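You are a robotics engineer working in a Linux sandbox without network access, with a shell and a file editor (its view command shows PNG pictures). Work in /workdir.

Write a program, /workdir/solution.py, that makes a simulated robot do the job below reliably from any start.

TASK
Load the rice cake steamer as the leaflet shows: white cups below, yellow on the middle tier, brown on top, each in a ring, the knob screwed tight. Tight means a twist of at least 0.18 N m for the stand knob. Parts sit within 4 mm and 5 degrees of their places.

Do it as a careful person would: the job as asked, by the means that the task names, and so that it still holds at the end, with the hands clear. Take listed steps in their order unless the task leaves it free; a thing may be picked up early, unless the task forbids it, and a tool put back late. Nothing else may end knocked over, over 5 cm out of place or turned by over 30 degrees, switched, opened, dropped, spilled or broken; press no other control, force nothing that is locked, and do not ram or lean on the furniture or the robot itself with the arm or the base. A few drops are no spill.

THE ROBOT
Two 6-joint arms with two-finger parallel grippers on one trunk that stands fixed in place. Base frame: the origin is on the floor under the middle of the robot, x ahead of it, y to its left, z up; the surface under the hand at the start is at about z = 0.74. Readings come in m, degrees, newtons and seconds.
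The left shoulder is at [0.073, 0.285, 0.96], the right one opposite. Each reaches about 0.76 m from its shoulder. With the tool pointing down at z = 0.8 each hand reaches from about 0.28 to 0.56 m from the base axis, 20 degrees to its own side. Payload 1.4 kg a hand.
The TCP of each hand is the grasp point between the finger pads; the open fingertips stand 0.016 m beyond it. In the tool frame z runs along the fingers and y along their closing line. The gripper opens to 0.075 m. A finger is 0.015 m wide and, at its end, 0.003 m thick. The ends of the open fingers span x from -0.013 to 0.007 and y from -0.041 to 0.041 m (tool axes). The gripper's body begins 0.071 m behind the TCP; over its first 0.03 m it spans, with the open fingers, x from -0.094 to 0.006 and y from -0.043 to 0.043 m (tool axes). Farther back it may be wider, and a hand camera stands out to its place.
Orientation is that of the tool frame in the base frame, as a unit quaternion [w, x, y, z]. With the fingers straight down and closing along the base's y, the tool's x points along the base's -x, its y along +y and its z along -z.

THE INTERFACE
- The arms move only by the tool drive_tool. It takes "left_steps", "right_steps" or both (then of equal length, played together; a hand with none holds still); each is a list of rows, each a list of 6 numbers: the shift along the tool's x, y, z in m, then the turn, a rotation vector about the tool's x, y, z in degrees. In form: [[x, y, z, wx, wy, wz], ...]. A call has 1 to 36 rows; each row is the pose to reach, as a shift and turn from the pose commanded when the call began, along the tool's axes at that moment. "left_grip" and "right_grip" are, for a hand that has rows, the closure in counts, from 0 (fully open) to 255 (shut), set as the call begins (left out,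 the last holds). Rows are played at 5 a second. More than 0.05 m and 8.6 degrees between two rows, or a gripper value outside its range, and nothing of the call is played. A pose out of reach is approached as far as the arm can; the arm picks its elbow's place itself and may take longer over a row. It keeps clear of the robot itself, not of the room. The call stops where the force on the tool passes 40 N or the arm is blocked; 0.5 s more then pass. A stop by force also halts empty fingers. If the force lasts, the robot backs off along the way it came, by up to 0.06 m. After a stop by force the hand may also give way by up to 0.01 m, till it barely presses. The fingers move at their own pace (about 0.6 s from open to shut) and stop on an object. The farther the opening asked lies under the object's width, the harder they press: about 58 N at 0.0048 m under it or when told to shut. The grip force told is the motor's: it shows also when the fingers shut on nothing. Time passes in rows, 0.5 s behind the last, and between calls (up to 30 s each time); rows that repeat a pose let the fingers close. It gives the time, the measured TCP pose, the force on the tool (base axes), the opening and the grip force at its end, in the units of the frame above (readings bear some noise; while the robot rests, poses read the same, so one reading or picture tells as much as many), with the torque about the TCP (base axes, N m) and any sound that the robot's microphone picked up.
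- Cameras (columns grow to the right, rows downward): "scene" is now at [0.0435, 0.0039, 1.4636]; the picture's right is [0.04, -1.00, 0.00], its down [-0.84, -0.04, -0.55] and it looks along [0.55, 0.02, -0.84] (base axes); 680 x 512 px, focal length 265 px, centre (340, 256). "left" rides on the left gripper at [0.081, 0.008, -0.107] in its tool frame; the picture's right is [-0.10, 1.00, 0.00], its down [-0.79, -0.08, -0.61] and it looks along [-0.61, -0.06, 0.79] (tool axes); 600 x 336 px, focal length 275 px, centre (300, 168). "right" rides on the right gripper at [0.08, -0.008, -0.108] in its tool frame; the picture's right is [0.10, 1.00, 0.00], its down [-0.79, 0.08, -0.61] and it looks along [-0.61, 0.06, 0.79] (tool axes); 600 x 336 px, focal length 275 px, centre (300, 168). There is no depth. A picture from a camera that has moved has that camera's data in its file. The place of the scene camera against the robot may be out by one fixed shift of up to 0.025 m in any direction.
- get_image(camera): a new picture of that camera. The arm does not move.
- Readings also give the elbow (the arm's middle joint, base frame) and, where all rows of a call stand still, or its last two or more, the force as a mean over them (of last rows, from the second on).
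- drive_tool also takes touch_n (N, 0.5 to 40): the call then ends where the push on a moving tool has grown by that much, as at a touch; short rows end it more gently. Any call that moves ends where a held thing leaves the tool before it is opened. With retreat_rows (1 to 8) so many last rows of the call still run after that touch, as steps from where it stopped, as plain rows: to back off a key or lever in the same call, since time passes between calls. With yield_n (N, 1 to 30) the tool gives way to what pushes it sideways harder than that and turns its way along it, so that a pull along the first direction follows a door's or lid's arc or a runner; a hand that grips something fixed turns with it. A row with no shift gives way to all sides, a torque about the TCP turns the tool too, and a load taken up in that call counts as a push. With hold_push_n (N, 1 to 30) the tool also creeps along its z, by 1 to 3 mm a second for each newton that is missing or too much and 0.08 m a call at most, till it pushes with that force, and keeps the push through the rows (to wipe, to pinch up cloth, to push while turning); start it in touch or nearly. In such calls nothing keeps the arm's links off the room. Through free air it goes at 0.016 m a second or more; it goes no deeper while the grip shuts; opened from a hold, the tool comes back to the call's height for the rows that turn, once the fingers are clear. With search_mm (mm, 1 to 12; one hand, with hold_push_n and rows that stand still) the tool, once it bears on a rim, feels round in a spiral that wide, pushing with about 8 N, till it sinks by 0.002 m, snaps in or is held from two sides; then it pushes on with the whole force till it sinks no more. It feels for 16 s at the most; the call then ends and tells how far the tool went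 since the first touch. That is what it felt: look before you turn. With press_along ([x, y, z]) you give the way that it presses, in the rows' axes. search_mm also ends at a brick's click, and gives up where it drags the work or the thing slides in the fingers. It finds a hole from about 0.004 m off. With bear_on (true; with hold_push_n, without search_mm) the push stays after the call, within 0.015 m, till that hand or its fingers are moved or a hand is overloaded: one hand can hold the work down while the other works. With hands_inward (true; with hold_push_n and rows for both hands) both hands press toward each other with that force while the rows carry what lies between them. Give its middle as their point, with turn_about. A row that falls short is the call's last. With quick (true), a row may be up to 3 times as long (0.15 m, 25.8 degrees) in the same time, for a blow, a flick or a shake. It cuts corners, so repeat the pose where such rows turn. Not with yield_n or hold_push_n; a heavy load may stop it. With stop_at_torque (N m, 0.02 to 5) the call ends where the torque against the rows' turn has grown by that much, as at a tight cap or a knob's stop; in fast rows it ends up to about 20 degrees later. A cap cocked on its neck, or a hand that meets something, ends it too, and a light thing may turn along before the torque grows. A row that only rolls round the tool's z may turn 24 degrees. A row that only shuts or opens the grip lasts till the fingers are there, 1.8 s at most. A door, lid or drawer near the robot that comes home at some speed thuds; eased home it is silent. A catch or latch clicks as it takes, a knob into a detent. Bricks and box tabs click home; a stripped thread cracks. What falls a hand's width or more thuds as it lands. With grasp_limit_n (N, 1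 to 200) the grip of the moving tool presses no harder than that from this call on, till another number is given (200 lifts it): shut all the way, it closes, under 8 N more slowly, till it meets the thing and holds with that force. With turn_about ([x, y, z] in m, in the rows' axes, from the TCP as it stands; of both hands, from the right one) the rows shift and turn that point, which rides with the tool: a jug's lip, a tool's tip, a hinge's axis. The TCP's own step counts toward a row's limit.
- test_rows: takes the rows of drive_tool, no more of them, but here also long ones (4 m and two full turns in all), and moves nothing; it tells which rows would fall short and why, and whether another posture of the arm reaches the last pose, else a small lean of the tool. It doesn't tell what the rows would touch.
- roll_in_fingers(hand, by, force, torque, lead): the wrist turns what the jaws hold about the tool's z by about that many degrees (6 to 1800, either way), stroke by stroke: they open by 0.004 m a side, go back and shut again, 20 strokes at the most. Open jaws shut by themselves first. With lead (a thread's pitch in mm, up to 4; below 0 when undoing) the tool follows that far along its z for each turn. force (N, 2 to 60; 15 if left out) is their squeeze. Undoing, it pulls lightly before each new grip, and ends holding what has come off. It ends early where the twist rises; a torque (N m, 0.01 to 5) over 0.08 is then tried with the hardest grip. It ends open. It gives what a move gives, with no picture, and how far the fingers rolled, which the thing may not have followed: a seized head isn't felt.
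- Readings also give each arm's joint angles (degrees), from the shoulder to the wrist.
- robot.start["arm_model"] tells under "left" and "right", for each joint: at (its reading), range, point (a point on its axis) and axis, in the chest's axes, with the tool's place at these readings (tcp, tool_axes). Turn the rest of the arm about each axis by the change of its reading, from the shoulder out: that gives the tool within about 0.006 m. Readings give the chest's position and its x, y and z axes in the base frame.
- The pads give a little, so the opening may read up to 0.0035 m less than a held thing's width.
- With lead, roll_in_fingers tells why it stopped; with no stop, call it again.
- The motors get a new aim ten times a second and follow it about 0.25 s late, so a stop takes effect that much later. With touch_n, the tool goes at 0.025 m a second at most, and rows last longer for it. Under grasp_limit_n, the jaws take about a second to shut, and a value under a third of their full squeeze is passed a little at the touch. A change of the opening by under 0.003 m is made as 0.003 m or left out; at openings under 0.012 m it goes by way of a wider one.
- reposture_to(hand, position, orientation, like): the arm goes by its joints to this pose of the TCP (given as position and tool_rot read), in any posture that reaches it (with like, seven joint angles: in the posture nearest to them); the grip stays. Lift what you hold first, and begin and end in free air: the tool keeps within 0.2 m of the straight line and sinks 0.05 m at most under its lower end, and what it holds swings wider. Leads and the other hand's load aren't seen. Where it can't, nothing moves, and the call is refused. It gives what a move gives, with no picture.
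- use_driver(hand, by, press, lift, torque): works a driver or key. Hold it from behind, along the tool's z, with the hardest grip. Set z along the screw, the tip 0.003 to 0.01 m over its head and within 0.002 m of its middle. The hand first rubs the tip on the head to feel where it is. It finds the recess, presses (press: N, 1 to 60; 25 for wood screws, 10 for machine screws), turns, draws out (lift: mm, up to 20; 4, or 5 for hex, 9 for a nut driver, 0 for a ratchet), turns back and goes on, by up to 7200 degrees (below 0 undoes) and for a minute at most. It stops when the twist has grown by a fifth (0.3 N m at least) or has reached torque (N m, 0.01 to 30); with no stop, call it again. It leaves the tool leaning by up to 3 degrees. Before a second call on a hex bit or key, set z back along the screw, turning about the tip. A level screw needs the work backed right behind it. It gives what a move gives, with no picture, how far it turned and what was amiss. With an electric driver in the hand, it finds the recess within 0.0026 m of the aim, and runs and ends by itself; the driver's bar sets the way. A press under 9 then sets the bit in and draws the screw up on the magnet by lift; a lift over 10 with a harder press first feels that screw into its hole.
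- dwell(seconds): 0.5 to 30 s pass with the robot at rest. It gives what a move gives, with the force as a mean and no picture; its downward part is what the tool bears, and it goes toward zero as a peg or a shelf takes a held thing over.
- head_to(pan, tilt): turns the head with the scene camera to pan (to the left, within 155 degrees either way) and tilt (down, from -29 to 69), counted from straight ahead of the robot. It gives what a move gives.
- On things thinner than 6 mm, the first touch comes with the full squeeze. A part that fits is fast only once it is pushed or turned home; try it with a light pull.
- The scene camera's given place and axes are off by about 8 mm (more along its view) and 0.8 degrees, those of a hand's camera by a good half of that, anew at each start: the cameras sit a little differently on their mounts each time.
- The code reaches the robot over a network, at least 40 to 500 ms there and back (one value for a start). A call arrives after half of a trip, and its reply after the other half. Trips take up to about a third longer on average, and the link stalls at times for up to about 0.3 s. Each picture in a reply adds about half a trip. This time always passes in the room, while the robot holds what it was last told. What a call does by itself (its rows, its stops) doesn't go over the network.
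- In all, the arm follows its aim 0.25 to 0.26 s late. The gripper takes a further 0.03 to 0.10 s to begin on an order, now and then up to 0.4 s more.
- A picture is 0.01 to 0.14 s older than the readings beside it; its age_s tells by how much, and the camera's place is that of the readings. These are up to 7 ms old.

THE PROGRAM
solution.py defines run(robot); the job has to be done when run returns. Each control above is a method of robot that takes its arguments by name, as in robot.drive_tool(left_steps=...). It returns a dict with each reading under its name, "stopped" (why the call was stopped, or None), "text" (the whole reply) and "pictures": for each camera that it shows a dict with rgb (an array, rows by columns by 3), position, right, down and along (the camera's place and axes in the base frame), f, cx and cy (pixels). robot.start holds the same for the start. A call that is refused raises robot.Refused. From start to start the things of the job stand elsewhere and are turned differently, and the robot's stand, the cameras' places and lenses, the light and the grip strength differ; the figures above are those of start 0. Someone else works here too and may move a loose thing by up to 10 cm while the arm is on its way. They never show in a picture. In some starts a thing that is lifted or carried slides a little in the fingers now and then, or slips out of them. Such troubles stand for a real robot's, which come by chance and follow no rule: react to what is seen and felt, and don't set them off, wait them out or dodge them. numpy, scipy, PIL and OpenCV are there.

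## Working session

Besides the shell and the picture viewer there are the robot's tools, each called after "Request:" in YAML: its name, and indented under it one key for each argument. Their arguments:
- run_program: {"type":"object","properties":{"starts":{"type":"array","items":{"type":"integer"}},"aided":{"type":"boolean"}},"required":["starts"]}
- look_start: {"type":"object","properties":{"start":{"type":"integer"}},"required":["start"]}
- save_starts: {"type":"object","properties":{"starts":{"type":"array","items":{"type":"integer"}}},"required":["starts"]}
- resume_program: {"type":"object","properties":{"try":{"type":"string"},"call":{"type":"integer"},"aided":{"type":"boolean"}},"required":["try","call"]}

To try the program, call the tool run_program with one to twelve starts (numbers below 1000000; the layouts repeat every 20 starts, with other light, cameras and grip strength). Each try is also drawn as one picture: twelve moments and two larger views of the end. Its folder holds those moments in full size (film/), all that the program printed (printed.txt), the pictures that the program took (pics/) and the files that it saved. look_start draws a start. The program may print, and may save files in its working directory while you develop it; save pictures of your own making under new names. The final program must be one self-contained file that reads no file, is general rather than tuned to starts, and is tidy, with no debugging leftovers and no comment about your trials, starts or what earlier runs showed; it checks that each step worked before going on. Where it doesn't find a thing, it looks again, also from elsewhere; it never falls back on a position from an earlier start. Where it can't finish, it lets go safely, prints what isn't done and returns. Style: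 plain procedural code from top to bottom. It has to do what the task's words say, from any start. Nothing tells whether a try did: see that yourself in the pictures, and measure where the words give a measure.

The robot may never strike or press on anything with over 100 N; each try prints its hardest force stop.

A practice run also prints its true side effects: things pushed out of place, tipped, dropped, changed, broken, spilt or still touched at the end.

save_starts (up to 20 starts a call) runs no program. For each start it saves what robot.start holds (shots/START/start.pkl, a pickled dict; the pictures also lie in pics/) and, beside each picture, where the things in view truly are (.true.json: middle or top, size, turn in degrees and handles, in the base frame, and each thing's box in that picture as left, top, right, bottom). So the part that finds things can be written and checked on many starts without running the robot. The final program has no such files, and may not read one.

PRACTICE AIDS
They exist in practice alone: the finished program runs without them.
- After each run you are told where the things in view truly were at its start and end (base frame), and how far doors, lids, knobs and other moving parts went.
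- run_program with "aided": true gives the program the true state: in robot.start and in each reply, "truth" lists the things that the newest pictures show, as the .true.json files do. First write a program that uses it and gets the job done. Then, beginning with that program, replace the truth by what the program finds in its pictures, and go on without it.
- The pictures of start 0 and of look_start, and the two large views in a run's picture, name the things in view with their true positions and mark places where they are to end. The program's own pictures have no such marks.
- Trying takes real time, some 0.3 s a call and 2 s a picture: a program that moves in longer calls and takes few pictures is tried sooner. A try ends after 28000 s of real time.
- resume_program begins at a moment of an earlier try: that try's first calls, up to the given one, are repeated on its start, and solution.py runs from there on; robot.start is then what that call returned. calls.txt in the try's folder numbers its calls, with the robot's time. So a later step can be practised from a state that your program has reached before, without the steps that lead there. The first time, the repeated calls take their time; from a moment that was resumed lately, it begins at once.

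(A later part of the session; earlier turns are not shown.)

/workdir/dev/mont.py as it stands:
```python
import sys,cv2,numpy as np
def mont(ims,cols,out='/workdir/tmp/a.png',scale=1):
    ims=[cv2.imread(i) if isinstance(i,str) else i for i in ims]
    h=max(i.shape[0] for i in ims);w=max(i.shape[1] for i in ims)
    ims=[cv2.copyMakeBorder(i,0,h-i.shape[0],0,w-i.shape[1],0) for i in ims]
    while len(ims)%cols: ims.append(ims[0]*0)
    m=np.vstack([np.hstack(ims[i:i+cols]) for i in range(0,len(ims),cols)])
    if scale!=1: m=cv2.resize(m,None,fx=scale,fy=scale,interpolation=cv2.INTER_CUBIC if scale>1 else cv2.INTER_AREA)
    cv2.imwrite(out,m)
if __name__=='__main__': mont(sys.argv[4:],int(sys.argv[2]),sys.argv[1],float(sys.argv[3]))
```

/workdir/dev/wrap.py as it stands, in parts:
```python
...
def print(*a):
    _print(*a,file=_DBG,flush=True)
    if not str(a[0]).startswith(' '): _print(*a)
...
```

```bash
cd /workdir; sed -n 50,100p runs/052_start205/calls.txt | tr '\n' ';'; cd dev; python3 - <<'E'
from mont import mont
import cv2,glob
d='/workdir/runs/052_start205/pics/'
ims=[]
for n in ('053_scene','057_right','064_left','069_left','079_left','084_left','088_left','091_left','095_left'):
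    im=cv2.imread(d+n+'.png')
    if 'scene' in n: im=im[60:396,40:640]
    im=im.copy();cv2.putText(im,n,(4,18),0,0.6,(0,255,255),2);ims.append(im)
mont(ims,3,scale=0.85)
E
```

```text
50 100.3 s get_image;51 103.7 s drive_tool;52 104.9 s dwell;53 106.0 s dwell;54 106.2 s get_image;55 107.3 s drive_tool;56 110.0 s drive_tool;57 111.0 s drive_tool;58 113.3 s drive_tool;59 119.2 s drive_tool;60 121.7 s drive_tool;61 122.8 s dwell;62 123.1 s get_image;63 126.6 s drive_tool;64 129.1 s drive_tool;65 130.3 s dwell;66 130.4 s get_image;67 133.1 s drive_tool;68 134.3 s dwell;69 134.4 s get_image;70 137.5 s drive_tool;71 138.7 s dwell;72 138.8 s get_image;73 141.5 s drive_tool;74 142.7 s dwell;75 142.9 s get_image;76 146.1 s drive_tool;77 147.3 s dwell;78 147.4 s get_image;79 150.5 s drive_tool;80 151.7 s dwell;81 151.8 s get_image;82 157.1 s drive_tool;83 159.4 s drive_tool;84 160.6 s dwell;85 160.8 s get_image;86 164.7 s drive_tool;87 168.1 s drive_tool;88 169.3 s dwell;89 169.5 s get_image;90 172.2 s drive_tool;91 173.4 s dwell;92 173.6 s get_image;93 176.6 s drive_tool;94 177.8 s dwell;95 178.0 s get_image;96 181.0 s drive_tool;97 182.1 s dwell;98 182.3 s get_image;99 186.1 s drive_tool;100 187.3 s dwell;
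```

View /workdir/tmp/a.png

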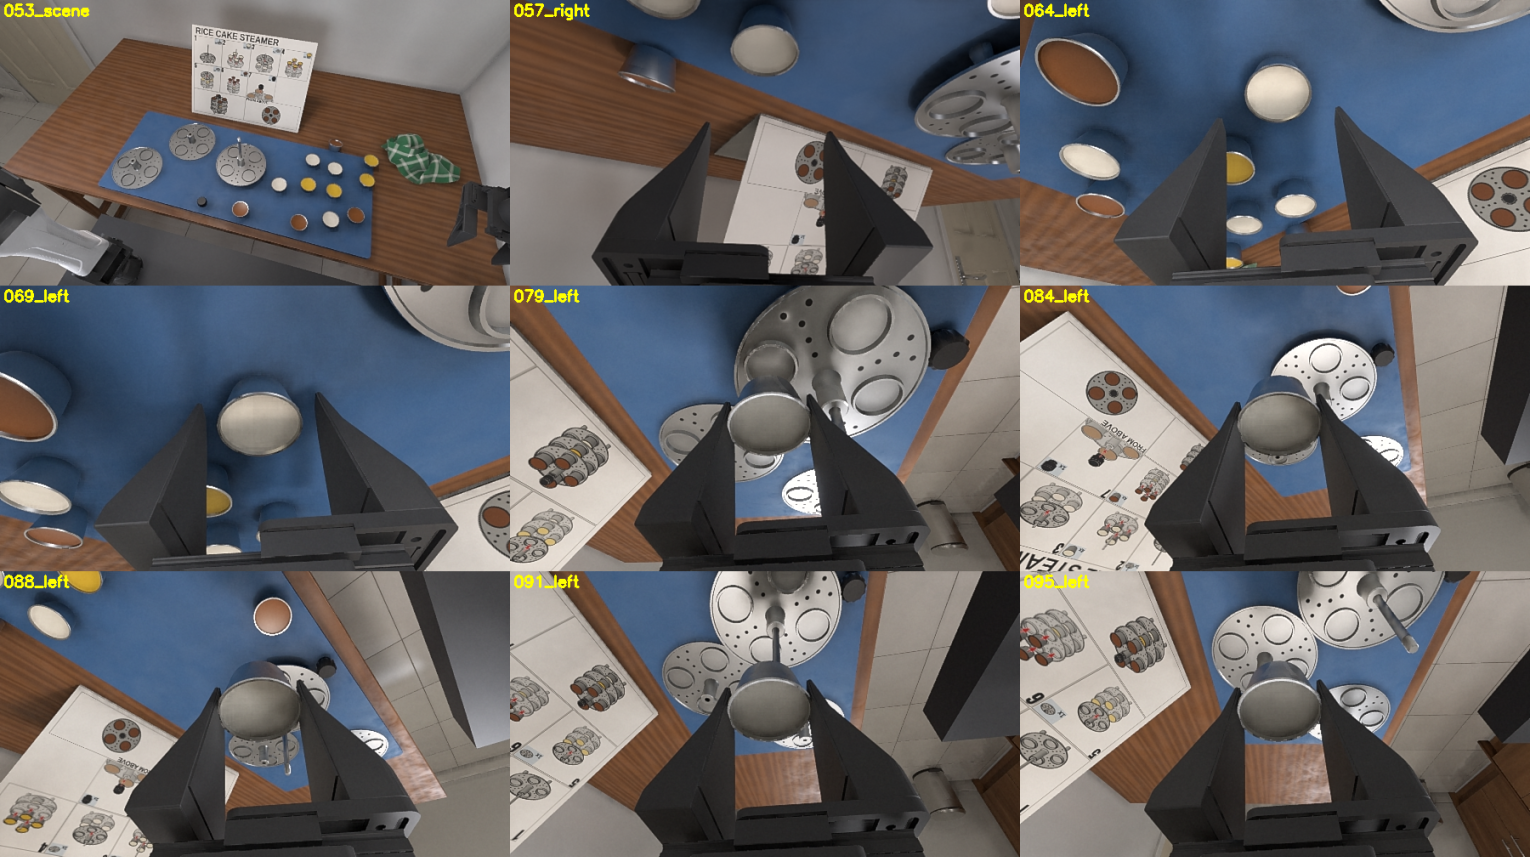

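```bash
cd /workdir; ./build.sh dev/spy1.py dev/spy2.py dev/cap.py; cat dev/cap.py; cat parts/50_calib.py parts/72_stand.py
```

```text
_CAP=3200
_tr0=take_readings
def take_readings(job,reply):
    _tr0(job,reply)
    if reply['time_s']>_CAP: raise SystemError('time cap')
def _stepsave(name):
    f=globals()[name]
    def g(job):
        print(' STEP %s t=%.0f call %d'%(name,job['arms']['left']['reply']['time_s'],len(_LOG)))
        _pk.dump({**{k:v for k,v in job.items() if k!='robot'},'arms':{h:dict(a,reply={k:v for k,v in a['reply'].items() if k!='pictures'}) for h,a in job['arms'].items()}},open('state_%d.pkl'%len(_LOG),'wb'))
        return f(job)
    globals()[name]=g
for _n in ('fill_rings','add_tier','fit_knob'): _stepsave(_n)
# ---------------------------------------------------------------- the table, seen from the head

def table_map(view, z):
    """The picture laid out on the table's grid, as if all that it shows were at height z."""
    X, Y = np.meshgrid(GRID_X, GRID_Y, indexing="ij")
    return sample(view["rgb"], project(view, np.stack([X, Y, np.full(X.shape, z)], -1)))


def map_room(job, view):
    """Find the mat, the foot of the leaflet behind it and the limit to the right."""
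    image = cv2.GaussianBlur(table_map(view, MAT_Z), (0, 0), 1)
    lit = image.mean(2) > 20
    job["cast"] = np.median(warmth(image)[lit & (warmth(image) < np.percentile(warmth(image)[lit], 3) + 0.2)]) + 0.66
    warm = warmth(image) - job["cast"]
    rows, columns = np.nonzero(ndimage.binary_opening((warm < -0.42) & lit, disc(4)))
    if len(rows) < 5000:
        return False
    blue = GRID_X[rows] + 1j * GRID_Y[columns]
    boxes = [(w, np.percentile((blue / w).real, [0.4, 99.6]), np.percentile((blue / w).imag, [0.2, 99.8]))
             for w in np.exp(1j * np.radians(np.arange(-15, 15.1, 0.5)))]
    w, (near, far), (right, left) = min(boxes, key=lambda box: np.ptp(box[1]) * np.ptp(box[2]))
    grid = (GRID_X[:, None] + 1j * GRID_Y) / w
    job["mat"] = np.minimum.reduce([grid.real - near, far - grid.real, grid.imag - right, left - grid.imag])
    job["front"] = w, near
    job["wall"] = (w * (near + 1j * right)).imag - 0.3
    pale = (abs(warm) < 0.35) & lit & (grid.real > far + 0.02) & (grid.imag > right) & (grid.imag < left)
    pale = ndimage.binary_opening(ndimage.binary_closing(pale, disc(2)), np.ones((8, 35)))
    job["back"] = ndimage.minimum_filter1d(np.where(pale.any(0), GRID_X[pale.argmax(0)], 1.0), 41)
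    return True


def mat_around(job, point):
    """How far the mat reaches all round a point; under 0 where the point is off it."""
    return job["mat"][abs(GRID_X - point[0]).argmin(), abs(GRID_Y - point[1]).argmin()]


def ground_under(job, point):
    return MAT_Z if mat_around(job, point) > 0 else TABLE_Z


def steel_discs(job, view, count):
    """The rough middles of the plates: grey discs on a coloured ground."""
    image = table_map(view, MAT_Z + 0.01)
    bright = image.mean(2) > 0.75 * np.median(image.mean(2)[job["mat"] > 0])
    grey = ((abs(warmth(image) - job["cast"]) < 0.3) & bright).astype(np.float32)
    inner, outer = np.pad(disc(38), 12).astype(np.float32), disc(50).astype(np.float32)
    outer[np.pad(disc(45), 5) > 0] = 0
    score = cv2.filter2D(grey, -1, inner / inner.sum() - outer / outer.sum()) * (job["mat"] > -0.04)
    middles = []
    while len(middles) < count and score.max() > 0.4:
        i, j = np.unravel_index(score.argmax(), score.shape)
        middles.append(np.array([GRID_X[i], GRID_Y[j], MAT_Z + 0.01]))
        cv2.circle(score, (int(j), int(i)), 70, 0, -1)
    return middles


def post_contrast(view, middle):
    """How clearly a thin bar rises from a plate's middle."""
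    foot, tip = project(view, middle + np.outer([0.06, 0.135], UP))
    across = np.array([tip[1] - foot[1], foot[0] - tip[0]]) / np.linalg.norm(tip - foot)
    unit = view["f"] * POST_R / np.linalg.norm(middle + 0.1 * UP - view["p"])
    strip = sample(view["rgb"], np.linspace(foot, tip, 24)[:, None] + np.outer(np.arange(-12, 13) * unit / 2, across))
    bend = np.linalg.norm(strip[:, 4:-4] - (strip[:, :-8] + strip[:, 8:]) / 2, axis=2)
    return float(np.percentile(bend[:, 4:-4], 30, axis=0).max())


# ---------------------------------------------------------------- calibration

def viewpoint(job, arm, target, distance=0.2, heading=None, tilt=None):
    """A free pose from which the hand's camera sees the target in front of its fingers."""
    hand = arm["hand"]
    toward = bearing(target - SHOULDER[hand])
    grid = np.stack(np.meshgrid(toward + np.arange(-105, 106, 15.0), np.arange(-20, 46, 10.0), [0.0],
                                distance * np.array([1, 1.2, 1.45, 1.75, 2.1])), -1).reshape(-1, 4)
    R = axes_of(np.c_[np.zeros((len(grid), 3)), grid[:, :3]])
    sight = np.array([-0.4, 0, 0.917])
    poses = np.c_[target - (R @ sight) * grid[:, 3:] - R @ arm["mount"][0], grid[:, :3]]
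    cost = grid[:, 3] / distance * 60 + abs(grid[:, 1] - (5 if tilt is None else tilt))
    wanted, weight = (true_pose(arm)[3], 0.1) if heading is None else (toward + heading, 0.6)
    cost += weight * abs(wrap(grid[:, 0] - wanted))
    cost += 1.5 * np.maximum(60 - joints_for(arm, poses)[:, 2], 0)
    fit = (joint_room(arm, poses) > 5) & (np.hypot(*(poses[:, :2] - SHOULDER[hand][:2]).T) > 0.2)
    poses, cost = poses[fit], cost[fit]
    if len(poses):
        fit = clearances(job, arm, poses, body_points(arm, FULL_OPENING), obstacles(job)).min(1) > job["doubt"]
        poses, cost = poses[fit], cost[fit]
    return poses[cost.argmin()] if len(poses) else None


def sighting(view, found, **labels):
    """A plate's pose in the camera's axes, weighted by how well it is known."""
    to_camera = np.kron(np.eye(2), view["R"].T)
    cov = to_camera @ found["cov"] @ to_camera.T
    if "hand" in labels:
        cov += np.diag([0.0005] * 3 + [0.002] * 3) ** 2
    return dict(labels, p=view["R"].T @ (found["p"] - view["p"]), R=view["R"].T @ found["R"],
                weight=np.linalg.cholesky(np.linalg.inv(cov)).T)


def adjust(job, head, sightings, mounts, plates):
    """Fit the joints' offsets, the cameras' mounts and the plates' poses to all sightings."""
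    def mount_of(hand, x):
        place, axes = job["arms"][hand]["told_mount"]
        return place + x[:3], from_rotvec(x[3:]) @ axes

    def misfit(x):
        arms, head_error, poses = dict(zip(HANDS, x[:38].reshape(2, 19))), x[38:44], x[44:].reshape(-1, 6)
        rows = []
        for seen in sightings:
            if "hand" in seen:
                p, R = real_forward(seen["hand"], arms[seen["hand"]], seen["q"])
                place, axes = mount_of(seen["hand"], arms[seen["hand"]][13:])
                p, R = p + R @ place, R @ axes
            else:
                p, R = head["p"] + head_error[:3], from_rotvec(head_error[3:]) @ head["R"]
            pose = poses[seen["plate"]]
            plate = from_rotvec([*pose[3:5], 0]) @ turn(2, pose[5])
            plate = plate @ turn(2, 90 * np.round(bearing((plate.T @ R @ seen["R"])[:, 0]) / 90))
            twist = cv2.Rodrigues(R.T @ plate @ seen["R"].T)[0][:, 0]
            rows.append(seen["weight"] @ np.r_[R.T @ (pose[:3] - p) - seen["p"], twist])
        for hand, errors in arms.items():
            ahead = np.array([0.0, 30, 90, 60, 0, 0])
            (place, axes), (seen_place, seen_axes) = mount_of(hand, errors[13:]), mount_of(hand, mounts[hand])
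            rows += [(errors[:10] - USUAL_ERRORS) / ERROR_SPREADS, errors[16:] / 0.4,
                     (real_forward(hand, errors, ahead)[0] - forward(hand, ahead)[0]) / 0.003,
                     ((FINGERTIPS - place) @ axes - (FINGERTIPS - seen_place) @ seen_axes).ravel() / 0.0004]
        rows += [head_error / [0.015, 0.015, 0.015, 0.7, 0.7, 0.7],
                 (poses[0, 2:5] - [MAT_Z + STAND_PLATE_H, 0, 0]) / [0.0005, 0.05, 0.05]]
        return np.concatenate(rows)

    start = np.concatenate([np.r_[job["arms"][h]["errors"], mounts[h]] for h in HANDS] + [job["head_error"]]
                           + [np.r_[plate["p"], 0, 0, bearing(plate["R"][:, 0])] for plate in plates])
    scale = np.concatenate([[1] * 10 + [0.003] * 6 + [1] * 3] * 2 + [[0.003] * 3 + [1] * 3] * (1 + len(plates)))
    x = least_squares(misfit, start, x_scale=scale, max_nfev=8).x
    fit = least_squares(misfit, x, x_scale=scale, loss="soft_l1", f_scale=2, max_nfev=8)
    for hand, errors in zip(HANDS, fit.x[:38].reshape(2, 19)):
        job["arms"][hand].update(errors=errors[:13], mount=mount_of(hand, errors[13:]))
    job["head_error"] = fit.x[38:44]
    for plate, pose in zip(plates, fit.x[44:].reshape(-1, 6)):
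        plate.update(p=pose[:3], R=from_rotvec([*pose[3:5], 0]) @ turn(2, pose[5]))
    return np.linalg.norm(fit.fun[:6 * len(sightings)].reshape(-1, 6), axis=1)


def calibrate(job):
    """Find the plates, and use them to learn where the hands and cameras really are."""
    job["head_error"] = np.zeros(6)
    for arm in job["arms"].values():
        park(job, arm)
        arm.update(errors=np.zeros(13), mount=arm["told_mount"])
    head = look_from_head(job)
    middles = steel_discs(job, head, 3) if map_room(job, head) else []
    if len(middles) < 3:
        return False
    middles.sort(key=lambda middle: -post_contrast(head, middle))
    plates, sightings = [], []
    for index, middle in enumerate(middles):
        p = onto_plane(head, project(head, middle), MAT_Z + (PLATE_THICK if index else STAND_PLATE_H))
        plates.append({"kind": "tier", "p": p, "R": np.eye(3)})
        seen = find_plate(head, p, reach=0.02)
        if seen:
            sightings.append(sighting(head, seen, plate=index))
            plates[-1]["R"] = seen["R"]
    job.update(top=plates[0], things=plates[1:], doubt=0.035,
               clutter=[(*plates[0]["p"][:2], 0.03, MAT_Z + 0.17), ANY_LOOSE_THING])
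    mounts = {}
    for hand, arm in job["arms"].items():
        views = [make_view(job["robot"].start["pictures"][hand])]
        tour = [(0, -50, 0), (0, 0, 25), (0, 50, 0), (0, 0, -10)] + [(1, -60, 10), (2, 60, -10)] * (hand == "left")
        for index, heading, tilt in tour:
            pose = viewpoint(job, arm, plates[index]["p"], 0.24, heading, tilt)
            if pose is not None and travel(job, arm, pose):
                views.append(look(job, arm))
                for number, plate in enumerate(plates):
                    seen = find_plate(views[-1], plate["p"], reach=0.08, least=9)
                    if seen:
                        sightings.append(sighting(views[-1], seen, plate=number, hand=hand, q=views[-1]["q"]))
        park(job, arm)
        mounts[hand], contrast = find_mount(arm, views)
        if contrast < 0.1 or sum(seen.get("hand") == hand for seen in sightings) < 2:
            return False
    misses = adjust(job, head, sightings, mounts, plates)
    job.update(doubt=0.022, clutter=[])
    return misses.max() < 12 and map_room(job, look_from_head(job))


# ---------------------------------------------------------------- keeping the stand within reach

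def stand_at(job, place, level):
    """The job as it would be with the stand at a place and built up to a level."""
    top = dict(job["top"], p=np.r_[place[:2], job["top"]["p"][2] + TIER_PITCH * (level - job["level"])])
    return dict(job, top=top, filled=job["filled"] if level == job["level"] else [])


def stand_ease(job, place):
    """The mark of the hardest ring that is still to be filled, with the stand at a place; 0 if the knob cannot turn."""
    arms, bare = job["arms"].values(), dict(job, things=[], failures=[])
    marks = [any(plan_stroke(stand_at(bare, place, 2), arm) for arm in arms)]
    for level in range(job["level"], 3):
        there = stand_at(bare, place, level)
        for seat in free_rings(there).values():
            grips = [best_grips(dict(there, filled=[]), arm, seat + UP * CUP_H, "cup", lift=0.035) for arm in arms]
            marks.append(max(tilts.max() for _, tilts in grips))
    return min(marks)


def in_the_way(job, place):
    """The loose things that the stand would come too close to at a place."""
    return [thing for thing in job["things"]
            if flat_distance(middle_of(thing), place) < PLATE_R + RADII[thing["kind"]][0] + 0.008]


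def nearer_place(job):
    """The best place for the stand a little way toward the robot, or None."""
    options = []
    for distance in (0.03, 0.045, 0.07, 0.1):
        for place in job["top"]["p"] + circle(distance, 0, 16)[5:12]:
            things = in_the_way(job, place)
            if mat_around(job, place) > 0.06 and all(thing["kind"] != "tier" for thing in things):
                options.append((min(stand_ease(job, place), 0.5) - 0.08 * len(things) - 3 * distance, place))
    return max(options, key=lambda option: option[0], default=(0, None))[1]


def shift_stand(job, place):
    """Lift the stand a little by its post, and set it down at a place near by."""
    z, options = max(POST_TOP - 0.012, job["top"]["p"][2] + SLEEVE_H + 0.018), []
    for arm in job["arms"].values():
        poses, marks = grip_table(job, arm, np.r_[job["top"]["p"][:2], z], OPENINGS["stand"], lift=0.03)
        ends = pose_at(np.r_[place[:2], z], poses.reshape(-1, 6)[:, 3:])
        marks = np.minimum(marks.ravel(), rate_poses(stand_at(job, place, job["level"]), arm, ends, OPENINGS["stand"]))
        options.append((marks.max(), arm, poses.reshape(-1, 6)[marks.argmax()]))
    mark, arm, pose = max(options, key=lambda option: option[0])
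    if mark < 0 or not travel(job, arm, raised(pose, 0.03), OPENINGS["stand"]) or not see_top(job, look(job, arm)):
        return
    point = np.r_[job["top"]["p"][:2], z]
    if straight(job, arm, pose_at(point, pose[3:]), stride=0.006) and trim(job, arm, GRIP_POINT, point, 0.002):
        drive(job, arm, [slack(arm)])
        grip(job, arm, 200)
    if abs(arm["opening"] - WIDTHS["stand"]) < 0.004:
        load = job["level"] * (WEIGHTS["tier"] + 4 * WEIGHTS["cup"]) + len(job["filled"]) * WEIGHTS["cup"]
        hold(arm, {"kind": "stand", "p": point, "R": np.eye(3)})
        ends = [pose_at(np.r_[end[:2], z + 0.01], pose[3:]) for end in (point, place)]
        if press(job, arm, -load) and all(straight(job, arm, end, stride=0.004) for end in ends):
            job["top"]["p"][:2] = sink(job, arm, GRIP_POINT, z)[:2]
    let_go(job, arm, OPENINGS["stand"])
    rise(job, arm)
    if not see_top(job, look(job, arm)):
        find_stand(job, arm)


def keep_stand_in_reach(job):
    """Draw the stand nearer if it has been moved to where the arms can hardly work on it."""
    while job["shifts"] < 6 and not job["knob_on"] and stand_ease(job, job["top"]["p"]) < 0.2:
        job["shifts"] += 1
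        place = nearer_place(job)
        if place is None:
            return
        things = in_the_way(job, place)
        if things:
            arm, angles, mark = best_hand(job, things[0])
            if mark > 0:
                carry_off(job, arm, things[0], angles, [(*place[:2], 0.12)], True)
        else:
            shift_stand(job, place)
        if job["stale"]:
            survey(job)
```

Request:
run_program:
  starts: [205,209]
  aided: true

```text
start 205: the program ran to its end; ended at 1367 s after 706 calls; force stops 0; side effects: none; picture: runs/053_start205/film.png
truly, at the start (base frame, m): steamer stand middle [0.451, 0.15, 0.829], turned -91.0 degrees; white batter cup middle [0.333, -0.154, 0.764], turned 89.0 degrees; white batter cup middle [0.404, 0.013, 0.764], turned -102.0 degrees; white batter cup middle [0.523, -0.076, 0.764], turned 89.0 degrees; white batter cup middle [0.509, -0.151, 0.764], turned 149.0 degrees; steamer tier middle [0.508, 0.349, 0.771], turned -71.0 degrees; yellow batter cup middle [0.491, -0.253, 0.764], turned -10.0 degrees; yellow batter cup middle [0.57, -0.265, 0.764], turned -154.0 degrees; yellow batter cup middle [0.428, -0.075, 0.764], turned 89.0 degrees; yellow batter cup middle [0.428, -0.155, 0.764], turned 89.0 degrees; steamer tier middle [0.359, 0.486, 0.771], turned -51.0 degrees; brown batter cup middle [0.364, -0.223, 0.764], turned 90.0 degrees; brown batter cup middle [0.295, 0.106, 0.764], turned -83.0 degrees; brown batter cup middle [0.611, -0.145, 0.76], turned -144.0 degrees; brown batter cup middle [0.299, -0.067, 0.764], turned -127.0 degrees; stand knob middle [0.292, 0.226, 0.762], turned 94.0 degrees
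truly, at the end (base frame, m): steamer stand middle [0.45, 0.15, 0.829], turned -91.0 degrees; steamer tier middle [0.45, 0.15, 0.831], turned -93.0 degrees; yellow batter cup middle [0.411, 0.116, 0.827], turned 114.0 degrees; steamer tier middle [0.45, 0.15, 0.873], turned -95.0 degrees; brown batter cup middle [0.483, 0.111, 0.869], turned 126.0 degrees; brown batter cup middle [0.416, 0.19, 0.869], turned -69.0 degrees; brown batter cup middle [0.489, 0.183, 0.869], turned 152.0 degrees; brown batter cup middle [0.409, 0.116, 0.869], turned -54.0 degrees; stand knob middle [0.45, 0.15, 0.906], turned 124.0 degrees
The steamer is loaded and its knob is tight.

start 209: the program ran to its end; ended at 398 s after 165 calls; force stops 0; side effects: none; picture: runs/053_start209/film.png
truly, at the start (base frame, m): steamer stand middle [0.365, 0.053, 0.829], turned -90.0 degrees; white batter cup middle [0.195, -0.241, 0.764], turned -41.0 degrees; white batter cup middle [0.266, -0.127, 0.764], turned 143.0 degrees; white batter cup middle [0.458, -0.175, 0.764], turned 128.0 degrees; white batter cup middle [0.44, -0.252, 0.764], turned 90.0 degrees; steamer tier middle [0.42, 0.253, 0.771], turned -70.0 degrees; yellow batter cup middle [0.418, -0.336, 0.764], turned 19.0 degrees; yellow batter cup middle [0.345, -0.332, 0.764], turned 90.0 degrees; yellow batter cup middle [0.345, -0.172, 0.764], turned 90.0 degrees; yellow batter cup middle [0.37, -0.263, 0.764], turned 17.0 degrees; steamer tier middle [0.27, 0.388, 0.771], turned -50.0 degrees; brown batter cup middle [0.272, -0.344, 0.764], turned -129.0 degrees; brown batter cup middle [0.376, -0.096, 0.764], turned 157.0 degrees; brown batter cup middle [0.471, -0.078, 0.764], turned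 62.0 degrees; brown batter cup middle [0.369, -0.414, 0.754], turned -97.0 degrees; stand knob middle [0.222, 0.066, 0.762], turned 74.0 degrees
truly, at the end (base frame, m): steamer stand middle [0.365, 0.053, 0.829], turned -90.0 degrees; white batter cup middle [0.195, -0.241, 0.764], turned -41.0 degrees; white batter cup middle [0.327, 0.016, 0.785], turned 116.0 degrees; white batter cup middle [0.328, 0.088, 0.785], turned -156.0 degrees; white batter cup middle [0.402, 0.016, 0.785], turned 81.0 degrees; steamer tier middle [0.42, 0.253, 0.771], turned -70.0 degrees; yellow batter cup middle [0.418, -0.336, 0.764], turned 19.0 degrees; yellow batter cup middle [0.345, -0.332, 0.764], turned 90.0 degrees; yellow batter cup middle [0.345, -0.172, 0.764], turned 90.0 degrees; yellow batter cup middle [0.37, -0.263, 0.764], turned 17.0 degrees; steamer tier middle [0.27, 0.388, 0.771], turned -50.0 degrees; brown batter cup middle [0.272, -0.344, 0.764], turned -129.0 degrees; brown batter cup middle [0.376, -0.096, 0.764], turned 157.0 degrees; brown batter cup middle [0.471, -0.078, 0.764], turned 62.0 degrees; brown batter cup middle [0.369, -0.414, 0.754], turned -97.0 degrees; stand knob middle [0.222, 0.066, 0.762], turned 74.0 degrees
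Not done: the white cups, the middle tier, the yellow cups, the top tier, the brown cups, the knob, seeing that the brown cups still sit in their rings
```

```bash
cd /workdir; cat > solution.py <<'E'
def run(robot):
    r = robot.get_image(camera="scene")
    print(robot.start["time_s"], robot.start["left_position"], robot.start["left_tool_rot"], robot.start.get("text", "")[:300])
    print([(t["name"], t["centre"], t.get("yaw"), t.get("tilt")) for t in r["truth"] if "stand" in t["name"] or "tier" in t["name"]])
E
grep -v 'trim True\|sink\|see_top True\|check_ring True\|see_again  True\|stops so far\|plan_stroke' runs/053_start205/debug.txt | head -12 | cut -c1-170;  grep -v 'trim True\|sink\|see_top True\|check_ring True\|stops so far\|plan_stroke' runs/053_start209/debug.txt | tail -42 | cut -c1-170; cat parts/40_move.py | sed -n 1,240p
```

```text
  [40] adjust n=25 max=3.3 med=1.5 (2.6s)
  [41] calibrate True (5.7s)
 STEP fill_rings t=74 call 41
  [42] notice fresh [(None, array([0.29 , 0.226]))] missing ['brown'] (2.7s)
  [45] survey True n=15 missing [] (3.7s)
  [45] plan_move left white [0.404 0.012 0.778] take [-40.   5.] leave [87.  5.] ring 1 (0.4s)
  [61] see_again held True 0.58 [-0.2  0.2  0.7] lean 0.9
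  [70] plan_move left white [ 0.331 -0.155  0.778] take [-164.   -5.] leave [-95.  -5.] ring 2 (0.3s)
  [85] see_again held True 0.61 [0.  0.1 0.4] lean 0.5
  [94] check_ring None 0.58 [-1.3  0.3 -2.9] lean 1.8 (0.1s)
  [98] plan_move right white [ 0.507 -0.152  0.778] take [18.  5.] leave [43.  5.] ring None (0.3s)
  [115] set_down [0.408 0.024 0.75 ] [43.  5.  0.] lean 1
  [143] plan_move right white [ 0.191 -0.24   0.778] take [ 2. -5.] leave [12. -5.] ring None (3.8s)
  [145] drive_tool None ["right hand out of reach, approached as far as the arm can: row 1 (row 1: the arm would meet the robot's body; short by 0.008 m and 0.0 degrees)"
  [145] travel FAILED [ 0.1875 -0.2397  0.823   2.1883 -5.      0.    ] (0.0s)
  [145] take FAILED (0.0s)
  [145] plan_move right white [ 0.191 -0.24   0.778] take [ 2. -5.] leave [12. -5.] ring None (4.1s)
  [147] drive_tool None ["right hand out of reach, approached as far as the arm can: row 1 (row 1: the arm would meet the robot's body; short by 0.008 m and 0.0 degrees)"
  [147] travel FAILED [ 0.1875 -0.2397  0.823   2.1883 -5.      0.    ] (0.0s)
  [147] take FAILED (0.0s)
  [147] plan_move right white [ 0.191 -0.24   0.778] take [ 2. -5.] leave [12. -5.] ring None (4.1s)
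  [149] drive_tool None ["right hand out of reach, approached as far as the arm can: row 1 (row 1: the arm would meet the robot's body; short by 0.008 m and 0.0 degrees)"
  [149] travel FAILED [ 0.1875 -0.2397  0.823   2.1883 -5.      0.    ] (0.0s)
  [149] take FAILED (0.0s)
  [149] plan_move right white [ 0.191 -0.24   0.778] take [ 2. -5.] leave [12. -5.] ring None (3.8s)
  [151] drive_tool None ["right hand out of reach, approached as far as the arm can: row 1 (row 1: the arm would meet the robot's body; short by 0.008 m and 0.0 degrees)"
  [151] travel FAILED [ 0.1875 -0.2397  0.823   2.1883 -5.      0.    ] (0.0s)
  [151] take FAILED (0.0s)
  [151] plan_move right white [ 0.191 -0.24   0.778] take [ 2. -5.] leave [12. -5.] ring None (3.7s)
  [153] drive_tool None ["right hand out of reach, approached as far as the arm can: row 1 (row 1: the arm would meet the robot's body; short by 0.008 m and 0.0 degrees)"
  [153] travel FAILED [ 0.1875 -0.2397  0.823   2.1883 -5.      0.    ] (0.0s)
  [153] take FAILED (0.0s)
  [153] plan_move right white [ 0.191 -0.24   0.778] take [ 2. -5.] leave [12. -5.] ring None (4.6s)
  [155] drive_tool None ["right hand out of reach, approached as far as the arm can: row 1 (row 1: the arm would meet the robot's body; short by 0.007 m and 0.0 degrees)"
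  [155] travel FAILED [ 0.1875 -0.2397  0.823   2.1883 -5.      0.    ] (0.0s)
  [155] take FAILED (0.0s)
  [155] plan_move right white [ 0.191 -0.24   0.778] take [ 2. -5.] leave [12. -5.] ring None (4.7s)
  [157] drive_tool None ["right hand out of reach, approached as far as the arm can: row 1 (row 1: the arm would meet the robot's body; short by 0.008 m and 0.0 degrees)"
  [157] travel FAILED [ 0.1875 -0.2397  0.823   2.1883 -5.      0.    ] (0.0s)
  [157] take FAILED (0.0s)
  [157] plan_move right white [ 0.191 -0.24   0.778] take [ 2. -5.] leave [12. -5.] ring None (4.3s)
  [159] drive_tool None ["right hand out of reach, approached as far as the arm can: row 1 (row 1: the arm would meet the robot's body; short by 0.007 m and 0.0 degrees)"
  [159] travel FAILED [ 0.1875 -0.2397  0.823   2.1883 -5.      0.    ] (0.0s)
  [159] take FAILED (0.0s)
  [159] plan_move right white [ 0.191 -0.24   0.778] take [ 2. -5.] leave [12. -5.] ring None (4.6s)
  [161] drive_tool None ["right hand out of reach, approached as far as the arm can: row 1 (row 1: the arm would meet the robot's body; short by 0.008 m and 0.0 degrees)"
  [161] travel FAILED [ 0.1875 -0.2397  0.823   2.1883 -5.      0.    ] (0.0s)
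  [161] take FAILED (0.0s)
  [161] plan_move right white [ 0.191 -0.24   0.778] take [ 2. -5.] leave [12. -5.] ring None (4.3s)
  [163] drive_tool None ["right hand out of reach, approached as far as the arm can: row 1 (row 1: the arm would meet the robot's body; short by 0.008 m and 0.0 degrees)"
  [163] travel FAILED [ 0.1875 -0.2397  0.823   2.1883 -5.      0.    ] (0.0s)
  [163] take FAILED (0.0s)
  [163] fill_rings False (120.6s)
Not done: the white cups, the middle tier, the yellow cups, the top tier, the brown cups, the knob, seeing that the brown cups still sit in their rings
# ---------------------------------------------------------------- moving

def read_joints(reply, hand):
    """The motors' angles, refined by the finer reading of the TCP's place."""
    p = np.array(reply[hand + "_position"])
    q = np.array(reply[hand + "_joint angles"])[[0, 1, 3, 4, 5, 6]] * [1, 1, 1, 1, -1, -1] + [0, 0, 0, 0, 90, 0]
    if hand == "left":
        q *= [-1, 1, 1, 1, -1, -1]
    places = forward(hand, q + np.vstack([np.zeros(6), 0.01 * np.eye(6)]))[0]
    slopes = (places[1:] - places[0]).T / 0.01
    return q + slopes.T @ np.linalg.solve(slopes @ slopes.T + 1e-6 * np.eye(3), p - places[0])


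def new_arm(start, hand):
    q = read_joints(start, hand)
    p, R = forward(hand, q)
    view = make_view(start["pictures"][hand])
    mount = R.T @ (view["p"] - p), R.T @ view["R"]
    return {"hand": hand, "q": q, "aim": q, "aim_known": False, "errors": np.zeros(13), "told_mount": mount,
            "mount": mount, "lag": JOINT_LAG.copy(), "nudge": 0.75 * JOINT_LAG, "opening": FULL_OPENING,
            "held": None, "reply": start}


def take_readings(job, reply):
    for hand, arm in job["arms"].items():
        q = read_joints(reply, hand)
        arm["aim"] = arm["aim"] if arm["aim_known"] else q
        arm.update(q=q - JOINT_GIVE * (arm["aim"] - q), opening=reply[hand + "_opening"], reply=reply)


def drive(job, arm, aims, opening=None, **options):
    """Play motor aims as rows. False where the robot cut the call short."""
    hand, aims = arm["hand"], list(aims)
    if opening is not None:
        options[hand + "_grip"] = int(np.clip(round(255 * (1 - opening / FULL_OPENING)), 0, 255))
    while aims:
        p0, R0 = forward(hand, arm["aim"])
        rows, last = [np.zeros(6)], arm["aim"]
        while aims and len(rows) <= 36 and np.linalg.norm(rows[-1][3:]) < 100:
            for share in (1, 0.5, 0.25, 0.1, 0.02):
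                aim = last + share * (aims[0] - last)
                p, R = forward(hand, aim)
                row = np.r_[R0.T @ (p - p0), to_rotvec(R0.T @ R)]
                if np.linalg.norm((row - rows[-1])[:3]) < 0.049 and np.linalg.norm((row - rows[-1])[3:]) < 8.5:
                    break
            if share == 1:
                aims.pop(0)
            rows.append(row)
            last = aim
        reply = job["robot"].drive_tool(**{hand + "_steps": np.array(rows[1:]).tolist()}, **options)
        cut_short = reply["stopped"] or "as far as the arm can" in reply["text"]
        arm["aim"] = last
        for either in job["arms"].values():
            either["aim_known"] &= not cut_short
        take_readings(job, reply)
        if cut_short:
            return False
    return True


def reset_aim(job, arm):
    """In free air, set the motors' aim to a known value."""
    q = np.clip(arm["q"], JOINT_LOW, JOINT_HIGH)
    p, R = forward(arm["hand"], q)
    x, y, z, w = Rotation.from_matrix(R).as_quat().tolist()
    try:
        reply = job["robot"].reposture_to(hand=arm["hand"], position=p.tolist(), orientation=[w, x, y, z])
    except job["robot"].Refused:
        return
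    arm.update(aim=q, aim_known=not reply["stopped"])
    take_readings(job, reply)


def point_slopes(arm, point, q):
    """Where a point of the tool is, and how it moves with each joint."""
    p, R = true_place(arm, q + np.vstack([np.zeros(6), 0.01 * np.eye(6)]))
    places = p + R @ point
    return places[0], (places[1:] - places[0]) / 0.01


def bearing_aim(arm, q):
    """The motor aims that bear the held thing, or press it down, at the angles q, friction aside."""
    held = arm["held"]
    if held is None:
        return q.copy()
    lift = WEIGHTS[held["kind"]] - held.get("press", 0)
    return q + JOINT_SOFTNESS * lift * np.degrees(point_slopes(arm, held["p"], q)[1][:, 2])


def lags(arm, q):
    """How far each joint stays behind its aim, back and forth; the shoulder's friction grows with the reach."""
    p, R = forward(arm["hand"], q)
    reach = flat_distance(p + R @ [-0.04, 0, -0.1], SHOULDER[arm["hand"]])
    return arm["lag"] * [1, (reach + 0.04) / 0.46, 1, 1, 1, 1]


def within_reach(q):
    """Joint angles with too straight an elbow bent again, which draws the wrist back toward the shoulder."""
    return q + np.maximum(JOINT_LOW[2] - q[..., 2:3], 0) * [0, -0.49, 1, -0.51, 0, 0]


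def paced(arm, path):
    """Add rows to a path where the elbow is nearly straight: there the links catch up with the motors only slowly."""
    path = np.vstack([arm["q"], path])
    links = inverse(arm["hand"], *true_place(arm, path))
    bend = np.maximum(np.minimum(path[:, 2], links[:, 2]) - STRAIGHT_ELBOW, 10)
    change = abs(np.diff(links - path, axis=0)).max(1) + abs(np.diff(4.5 / np.sin(np.radians(bend))))
    rows = np.r_[0, np.cumsum(np.maximum(change, 1))]
    times = np.linspace(0, rows[-1], int(rows[-1] + 1.7))[1:]
    return np.stack([np.interp(times, rows, angles) for angles in path.T], 1)


def follow(job, arm, path, opening=None, **options):
    """Follow motor angles, leading each joint by the lag that its friction causes."""
    path = paced(arm, within_reach(path))
    steps = np.diff(np.vstack([arm["q"], path]), axis=0)
    lead, aims = np.clip(arm["aim"] - bearing_aim(arm, arm["q"]), *lags(arm, arm["q"])), []
    for q, step in zip(path, steps):
        lead = np.clip(lead + 6 * step, *lags(arm, q))
        aims.append(np.clip(bearing_aim(arm, q) + lead, JOINT_LOW - 1.5, JOINT_HIGH + 1.5))
    done = drive(job, arm, aims + aims[-1:] * 2, opening, **options)
    if done and arm["aim_known"] and arm["held"] is None and np.linalg.norm(steps.sum(0)) > 25:
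        ratio = (arm["aim"] - arm["q"]) / lags(arm, arm["q"])
        slid = (np.outer([-1, 1], steps[-3:].sum(0)) > 0.5) & (ratio > 0)
        arm["lag"] = np.clip(arm["lag"] * (1 + 0.15 * slid * (ratio - 1)) / JOINT_LAG, 0.5, 1.7) * JOINT_LAG
    return done


def eased(start, end, rows):
    """Rows from start to end that begin and end gently."""
    pace = np.minimum(np.minimum(np.arange(rows) + 0.7, rows - np.arange(rows) - 0.6), 2.5)
    return start + (np.cumsum(pace) / pace.sum())[:, None] * (end - start)


def travel(job, arm, goal, opening=None):
    """Go to a pose by a clear route, once the other arm is out of the way."""
    other = job["arms"]["left" if arm["hand"] == "right" else "right"]
    if goal is not PARK[arm["hand"]] and not park(job, other):
        return False
    if not arm["aim_known"]:
        reset_aim(job, arm)
    route = plan_route(job, arm, goal, opening)
    if route is None:
        return False
    stride = 0.042 if arm["held"] is None else 0.032
    legs = [eased(a, b, int(leg_length(a, b) / stride + 2.8))
            for a, b in zip(route, route[1:]) if leg_length(a, b) > 0.001]
    polar = np.vstack(legs + [route[-1]])
    return follow(job, arm, joints_for(arm, from_polar(arm["hand"], polar)), opening)


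def straight(job, arm, goal, stride=0.012):
    """Go to a nearby pose in a straight line."""
    start = true_pose(arm)
    goal = np.r_[goal[:3], start[3] + wrap(goal[3] - start[3]), goal[4:]]
    rows = int(max(np.linalg.norm(goal[:3] - start[:3]) / stride, np.linalg.norm(goal[3:] - start[3:]) / 5) + 2.5)
    return follow(job, arm, joints_for(arm, eased(start, goal, rows)))


def slack(arm):
    """The motor aims that leave every joint where it is, in the middle of its friction."""
    return bearing_aim(arm, arm["q"]) + lags(arm, arm["q"]).mean(0)


def landing(arm, point, q, z):
    """Where a point of the tool comes down to the height z if the shoulder alone lowers the arm."""
    place, slopes = point_slopes(arm, point, q)
    return place if z is None else place + slopes[1] * (z - place[2]) / slopes[1, 2]


def swung_up(arm, pose, height):
    """The pose from which the shoulder alone lowers the arm by this height to a given pose."""
    q = joints_for(arm, pose)
    q[1] += height / point_slopes(arm, GRIP_POINT, q)[1][1, 2]
    return pose_of(*true_place(arm, q))


def trim(job, arm, point, target, tolerance, sinking=False):
    """Bring a point of the tool over a target with the two wrist joints, each with a run-up against its friction."""
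    rest = slack(arm)
    for attempt in range(10):
        here, *moved = [landing(arm, point, arm["q"] + 0.1 * step, target[2] if sinking else None)[:2]
                        for step in np.vstack([np.zeros(6), np.eye(6)[3:5]])]
        if flat_distance(here, target) < tolerance * (1 + attempt // 3 / 2):
            return True
        slopes = (np.array(moved) - here) / 0.1
        change = np.linalg.solve(slopes.T, target[:2] - here)
        if abs(change).max() > 4.5:
            return False
        joints = 3 + np.flatnonzero(abs(change) * np.linalg.norm(slopes, axis=1) > tolerance / 2)
        way, goal = np.sign(change[joints - 3]), arm["q"][joints] + change[joints - 3]
        rest[3:5] = slack(arm)[3:5]
        side, back, final = (way > 0).astype(int), rest.copy(), rest.copy()
        aim = bearing_aim(arm, arm["q"])[joints] + change[joints - 3]
        back[joints], final[joints] = aim - 1.3 * way + arm["lag"][1 - side, joints], aim + arm["nudge"][side, joints]
        if not drive(job, arm, [back] * 2 + [final] * 3):
            return False
        arm["nudge"][side, joints] += 0.6 * np.clip(goal - arm["q"][joints], -0.7, 0.7)
    return False


def sink(job, arm, point, z):
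    """Lower the arm by its shoulder alone till a point of the tool is at the height z or rests on something."""
    for push in (0.8, 1.8):
        place, slopes = point_slopes(arm, point, arm["q"])
        start, shoulder, lag = slack(arm), bearing_aim(arm, arm["q"])[1], lags(arm, arm["q"])[1, 1]
        start[1] = max(arm["aim"][1], shoulder + 0.7 * lag)
        end = np.r_[start[0], shoulder + (z - place[2]) / slopes[1, 2] + lag + push, start[2:]]
        done = drive(job, arm, list(np.linspace(start, end, 6)) + [end])
        if not done or point_slopes(arm, point, arm["q"])[0][2] < z + 0.002:
            break
    return point_slopes(arm, point, arm["q"])[0]


def settle(job, arm):
    """Wait till the arm is at rest."""
    for _ in range(5):
        before = true_place(arm)[0]
        take_readings(job, job["robot"].dwell(seconds=0.5))
        if np.linalg.norm(true_place(arm)[0] - before) < 0.0003:
            break


def look(job, arm):
    """A picture from the resting hand's camera, placed where that camera really is."""
    settle(job, arm)
    view = make_view(job["robot"].get_image(camera=arm["hand"])["pictures"][arm["hand"]])
    p, R = true_place(arm)
    return dict(view, p=p + R @ arm["mount"][0], R=R @ arm["mount"][1], q=arm["q"])


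def look_from_head(job):
    view = make_view(job["robot"].get_image(camera="scene")["pictures"]["scene"])
    return dict(view, p=view["p"] + job["head_error"][:3], R=from_rotvec(job["head_error"][3:]) @ view["R"])


def park(job, arm):
    return np.linalg.norm(true_pose(arm)[:3] - PARK[arm["hand"]][:3]) < 0.03 or travel(job, arm, PARK[arm["hand"]])
```

Request:
resume_program:
  try: "052_start205"
  call: 58
  aided: true

```text
start 205: the program ran to its end; ended at 114 s after 1 calls; force stops 0; side effects: cups white1 is still touched; picture: runs/054_start205/film.png
truly, at the start (base frame, m): steamer stand middle [0.451, 0.15, 0.829], turned -91.0 degrees; white batter cup middle [0.333, -0.154, 0.764], turned 89.0 degrees; white batter cup middle [0.404, 0.013, 0.764], turned -102.0 degrees; white batter cup middle [0.523, -0.076, 0.764], turned 89.0 degrees; white batter cup middle [0.509, -0.151, 0.764], turned 149.0 degrees; steamer tier middle [0.508, 0.349, 0.771], turned -71.0 degrees; yellow batter cup middle [0.491, -0.253, 0.764], turned -10.0 degrees; yellow batter cup middle [0.57, -0.265, 0.764], turned -154.0 degrees; yellow batter cup middle [0.428, -0.075, 0.764], turned 89.0 degrees; yellow batter cup middle [0.428, -0.155, 0.764], turned 89.0 degrees; steamer tier middle [0.359, 0.486, 0.771], turned -51.0 degrees; brown batter cup middle [0.364, -0.223, 0.764], turned 90.0 degrees; brown batter cup middle [0.295, 0.106, 0.764], turned -83.0 degrees; brown batter cup middle [0.611, -0.145, 0.76], turned -144.0 degrees; brown batter cup middle [0.299, -0.067, 0.764], turned -127.0 degrees; stand knob middle [0.292, 0.226, 0.762], turned 94.0 degrees
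truly, at the end (base frame, m): steamer stand middle [0.394, 0.177, 0.829], turned -92.0 degrees; white batter cup middle [0.333, -0.154, 0.764], turned 89.0 degrees; white batter cup middle [0.404, 0.013, 0.807], turned -102.0 degrees; white batter cup middle [0.523, -0.076, 0.764], turned 89.0 degrees; white batter cup middle [0.509, -0.151, 0.764], turned 149.0 degrees; steamer tier middle [0.508, 0.349, 0.771], turned -71.0 degrees; yellow batter cup middle [0.491, -0.253, 0.764], turned -10.0 degrees; yellow batter cup middle [0.57, -0.265, 0.764], turned -154.0 degrees; yellow batter cup middle [0.428, -0.075, 0.764], turned 89.0 degrees; yellow batter cup middle [0.428, -0.155, 0.764], turned 89.0 degrees; steamer tier middle [0.359, 0.486, 0.771], turned -51.0 degrees; brown batter cup middle [0.364, -0.223, 0.764], turned 90.0 degrees; brown batter cup middle [0.295, 0.106, 0.764], turned -83.0 degrees; brown batter cup middle [0.611, -0.145, 0.76], turned -144.0 degrees; brown batter cup middle [0.299, -0.067, 0.764], turned -127.0 degrees; stand knob middle [0.292, 0.226, 0.762], turned 94.0 degrees
113.3 [0.3992, 0.0105, 0.8225] [0.055, 0.319, 0.946, -0.029] time_s: 113.3
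left_position: [0.3992, 0.0105, 0.8225]
left_tool_rot: [0.055, 0.319, 0.946, -0.029]
left_wrist_force: [-0.7, 1.1, -1.6]
left_mean force: [-0.24, -0.01, -1.75]
left_torque: [-0.02, 0.01, 0.07]
left_opening: 0.0458
left_finger_force: 16.2
left_joint angles: [39.9, 48.5, 0.0, 71.1, 53.4,
[('steamer stand', [0.394, 0.177, 0.829], -92.0, 0), ('steamer tier', [0.508, 0.349, 0.771], -71.0, 0), ('steamer tier', [0.359, 0.486, 0.771], -51.0, 0), ('stand knob', [0.292, 0.226, 0.762], 94.0, 0)]
```

Request:
resume_program:
  try: "052_start205"
  call: 59
  aided: true

```text
start 205: the program ran to its end; ended at 119 s after 1 calls; force stops 0; side effects: cups white1 is still touched; cups stand is still touched; picture: runs/055_start205/film.png
truly, at the start (base frame, m): steamer stand middle [0.451, 0.15, 0.829], turned -91.0 degrees; white batter cup middle [0.333, -0.154, 0.764], turned 89.0 degrees; white batter cup middle [0.404, 0.013, 0.764], turned -102.0 degrees; white batter cup middle [0.523, -0.076, 0.764], turned 89.0 degrees; white batter cup middle [0.509, -0.151, 0.764], turned 149.0 degrees; steamer tier middle [0.508, 0.349, 0.771], turned -71.0 degrees; yellow batter cup middle [0.491, -0.253, 0.764], turned -10.0 degrees; yellow batter cup middle [0.57, -0.265, 0.764], turned -154.0 degrees; yellow batter cup middle [0.428, -0.075, 0.764], turned 89.0 degrees; yellow batter cup middle [0.428, -0.155, 0.764], turned 89.0 degrees; steamer tier middle [0.359, 0.486, 0.771], turned -51.0 degrees; brown batter cup middle [0.364, -0.223, 0.764], turned 90.0 degrees; brown batter cup middle [0.295, 0.106, 0.764], turned -83.0 degrees; brown batter cup middle [0.611, -0.145, 0.76], turned -144.0 degrees; brown batter cup middle [0.299,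 -0.067, 0.764], turned -127.0 degrees; stand knob middle [0.292, 0.226, 0.762], turned 94.0 degrees
truly, at the end (base frame, m): steamer stand middle [0.379, 0.243, 0.829], turned -70.0 degrees; white batter cup middle [0.333, -0.154, 0.764], turned 89.0 degrees; white batter cup middle [0.407, 0.203, 0.851], turned 0.0 degrees; white batter cup middle [0.523, -0.076, 0.764], turned 89.0 degrees; white batter cup middle [0.509, -0.151, 0.764], turned 149.0 degrees; steamer tier middle [0.508, 0.349, 0.771], turned -71.0 degrees; yellow batter cup middle [0.491, -0.253, 0.764], turned -10.0 degrees; yellow batter cup middle [0.57, -0.265, 0.764], turned -154.0 degrees; yellow batter cup middle [0.428, -0.075, 0.764], turned 89.0 degrees; yellow batter cup middle [0.428, -0.155, 0.764], turned 89.0 degrees; steamer tier middle [0.359, 0.486, 0.771], turned -51.0 degrees; brown batter cup middle [0.364, -0.223, 0.764], turned 90.0 degrees; brown batter cup middle [0.295, 0.106, 0.764], turned -83.0 degrees; brown batter cup middle [0.611, -0.145, 0.76], turned -145.0 degrees; brown batter cup middle [0.299, -0.067, 0.764], turned -127.0 degrees; stand knob middle [0.285, 0.228, 0.762], turned 109.0 degrees
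119.2 [0.4055, 0.1976, 0.863] [0.053, -0.521, 0.852, 0.005] time_s: 119.2
left_position: [0.4055, 0.1976, 0.863]
left_tool_rot: [0.053, -0.521, 0.852, 0.005]
left_wrist_force: [-0.1, 1.7, 0.7]
left_torque: [-0.03, 0.02, -0.03]
left_opening: 0.0458
left_finger_force: 16.1
left_joint angles: [11.9, 22.5, 0.0, 104.0, 49.4, 94.6, 74.6]
left_elbow: [0.1781, 0.275
[('steamer stand', [0.379, 0.243, 0.829], -70.0, 0), ('steamer tier', [0.508, 0.349, 0.771], -71.0, 0), ('steamer tier', [0.359, 0.486, 0.771], -51.0, 0), ('stand knob', [0.285, 0.228, 0.762], 109.0, 0)]
```

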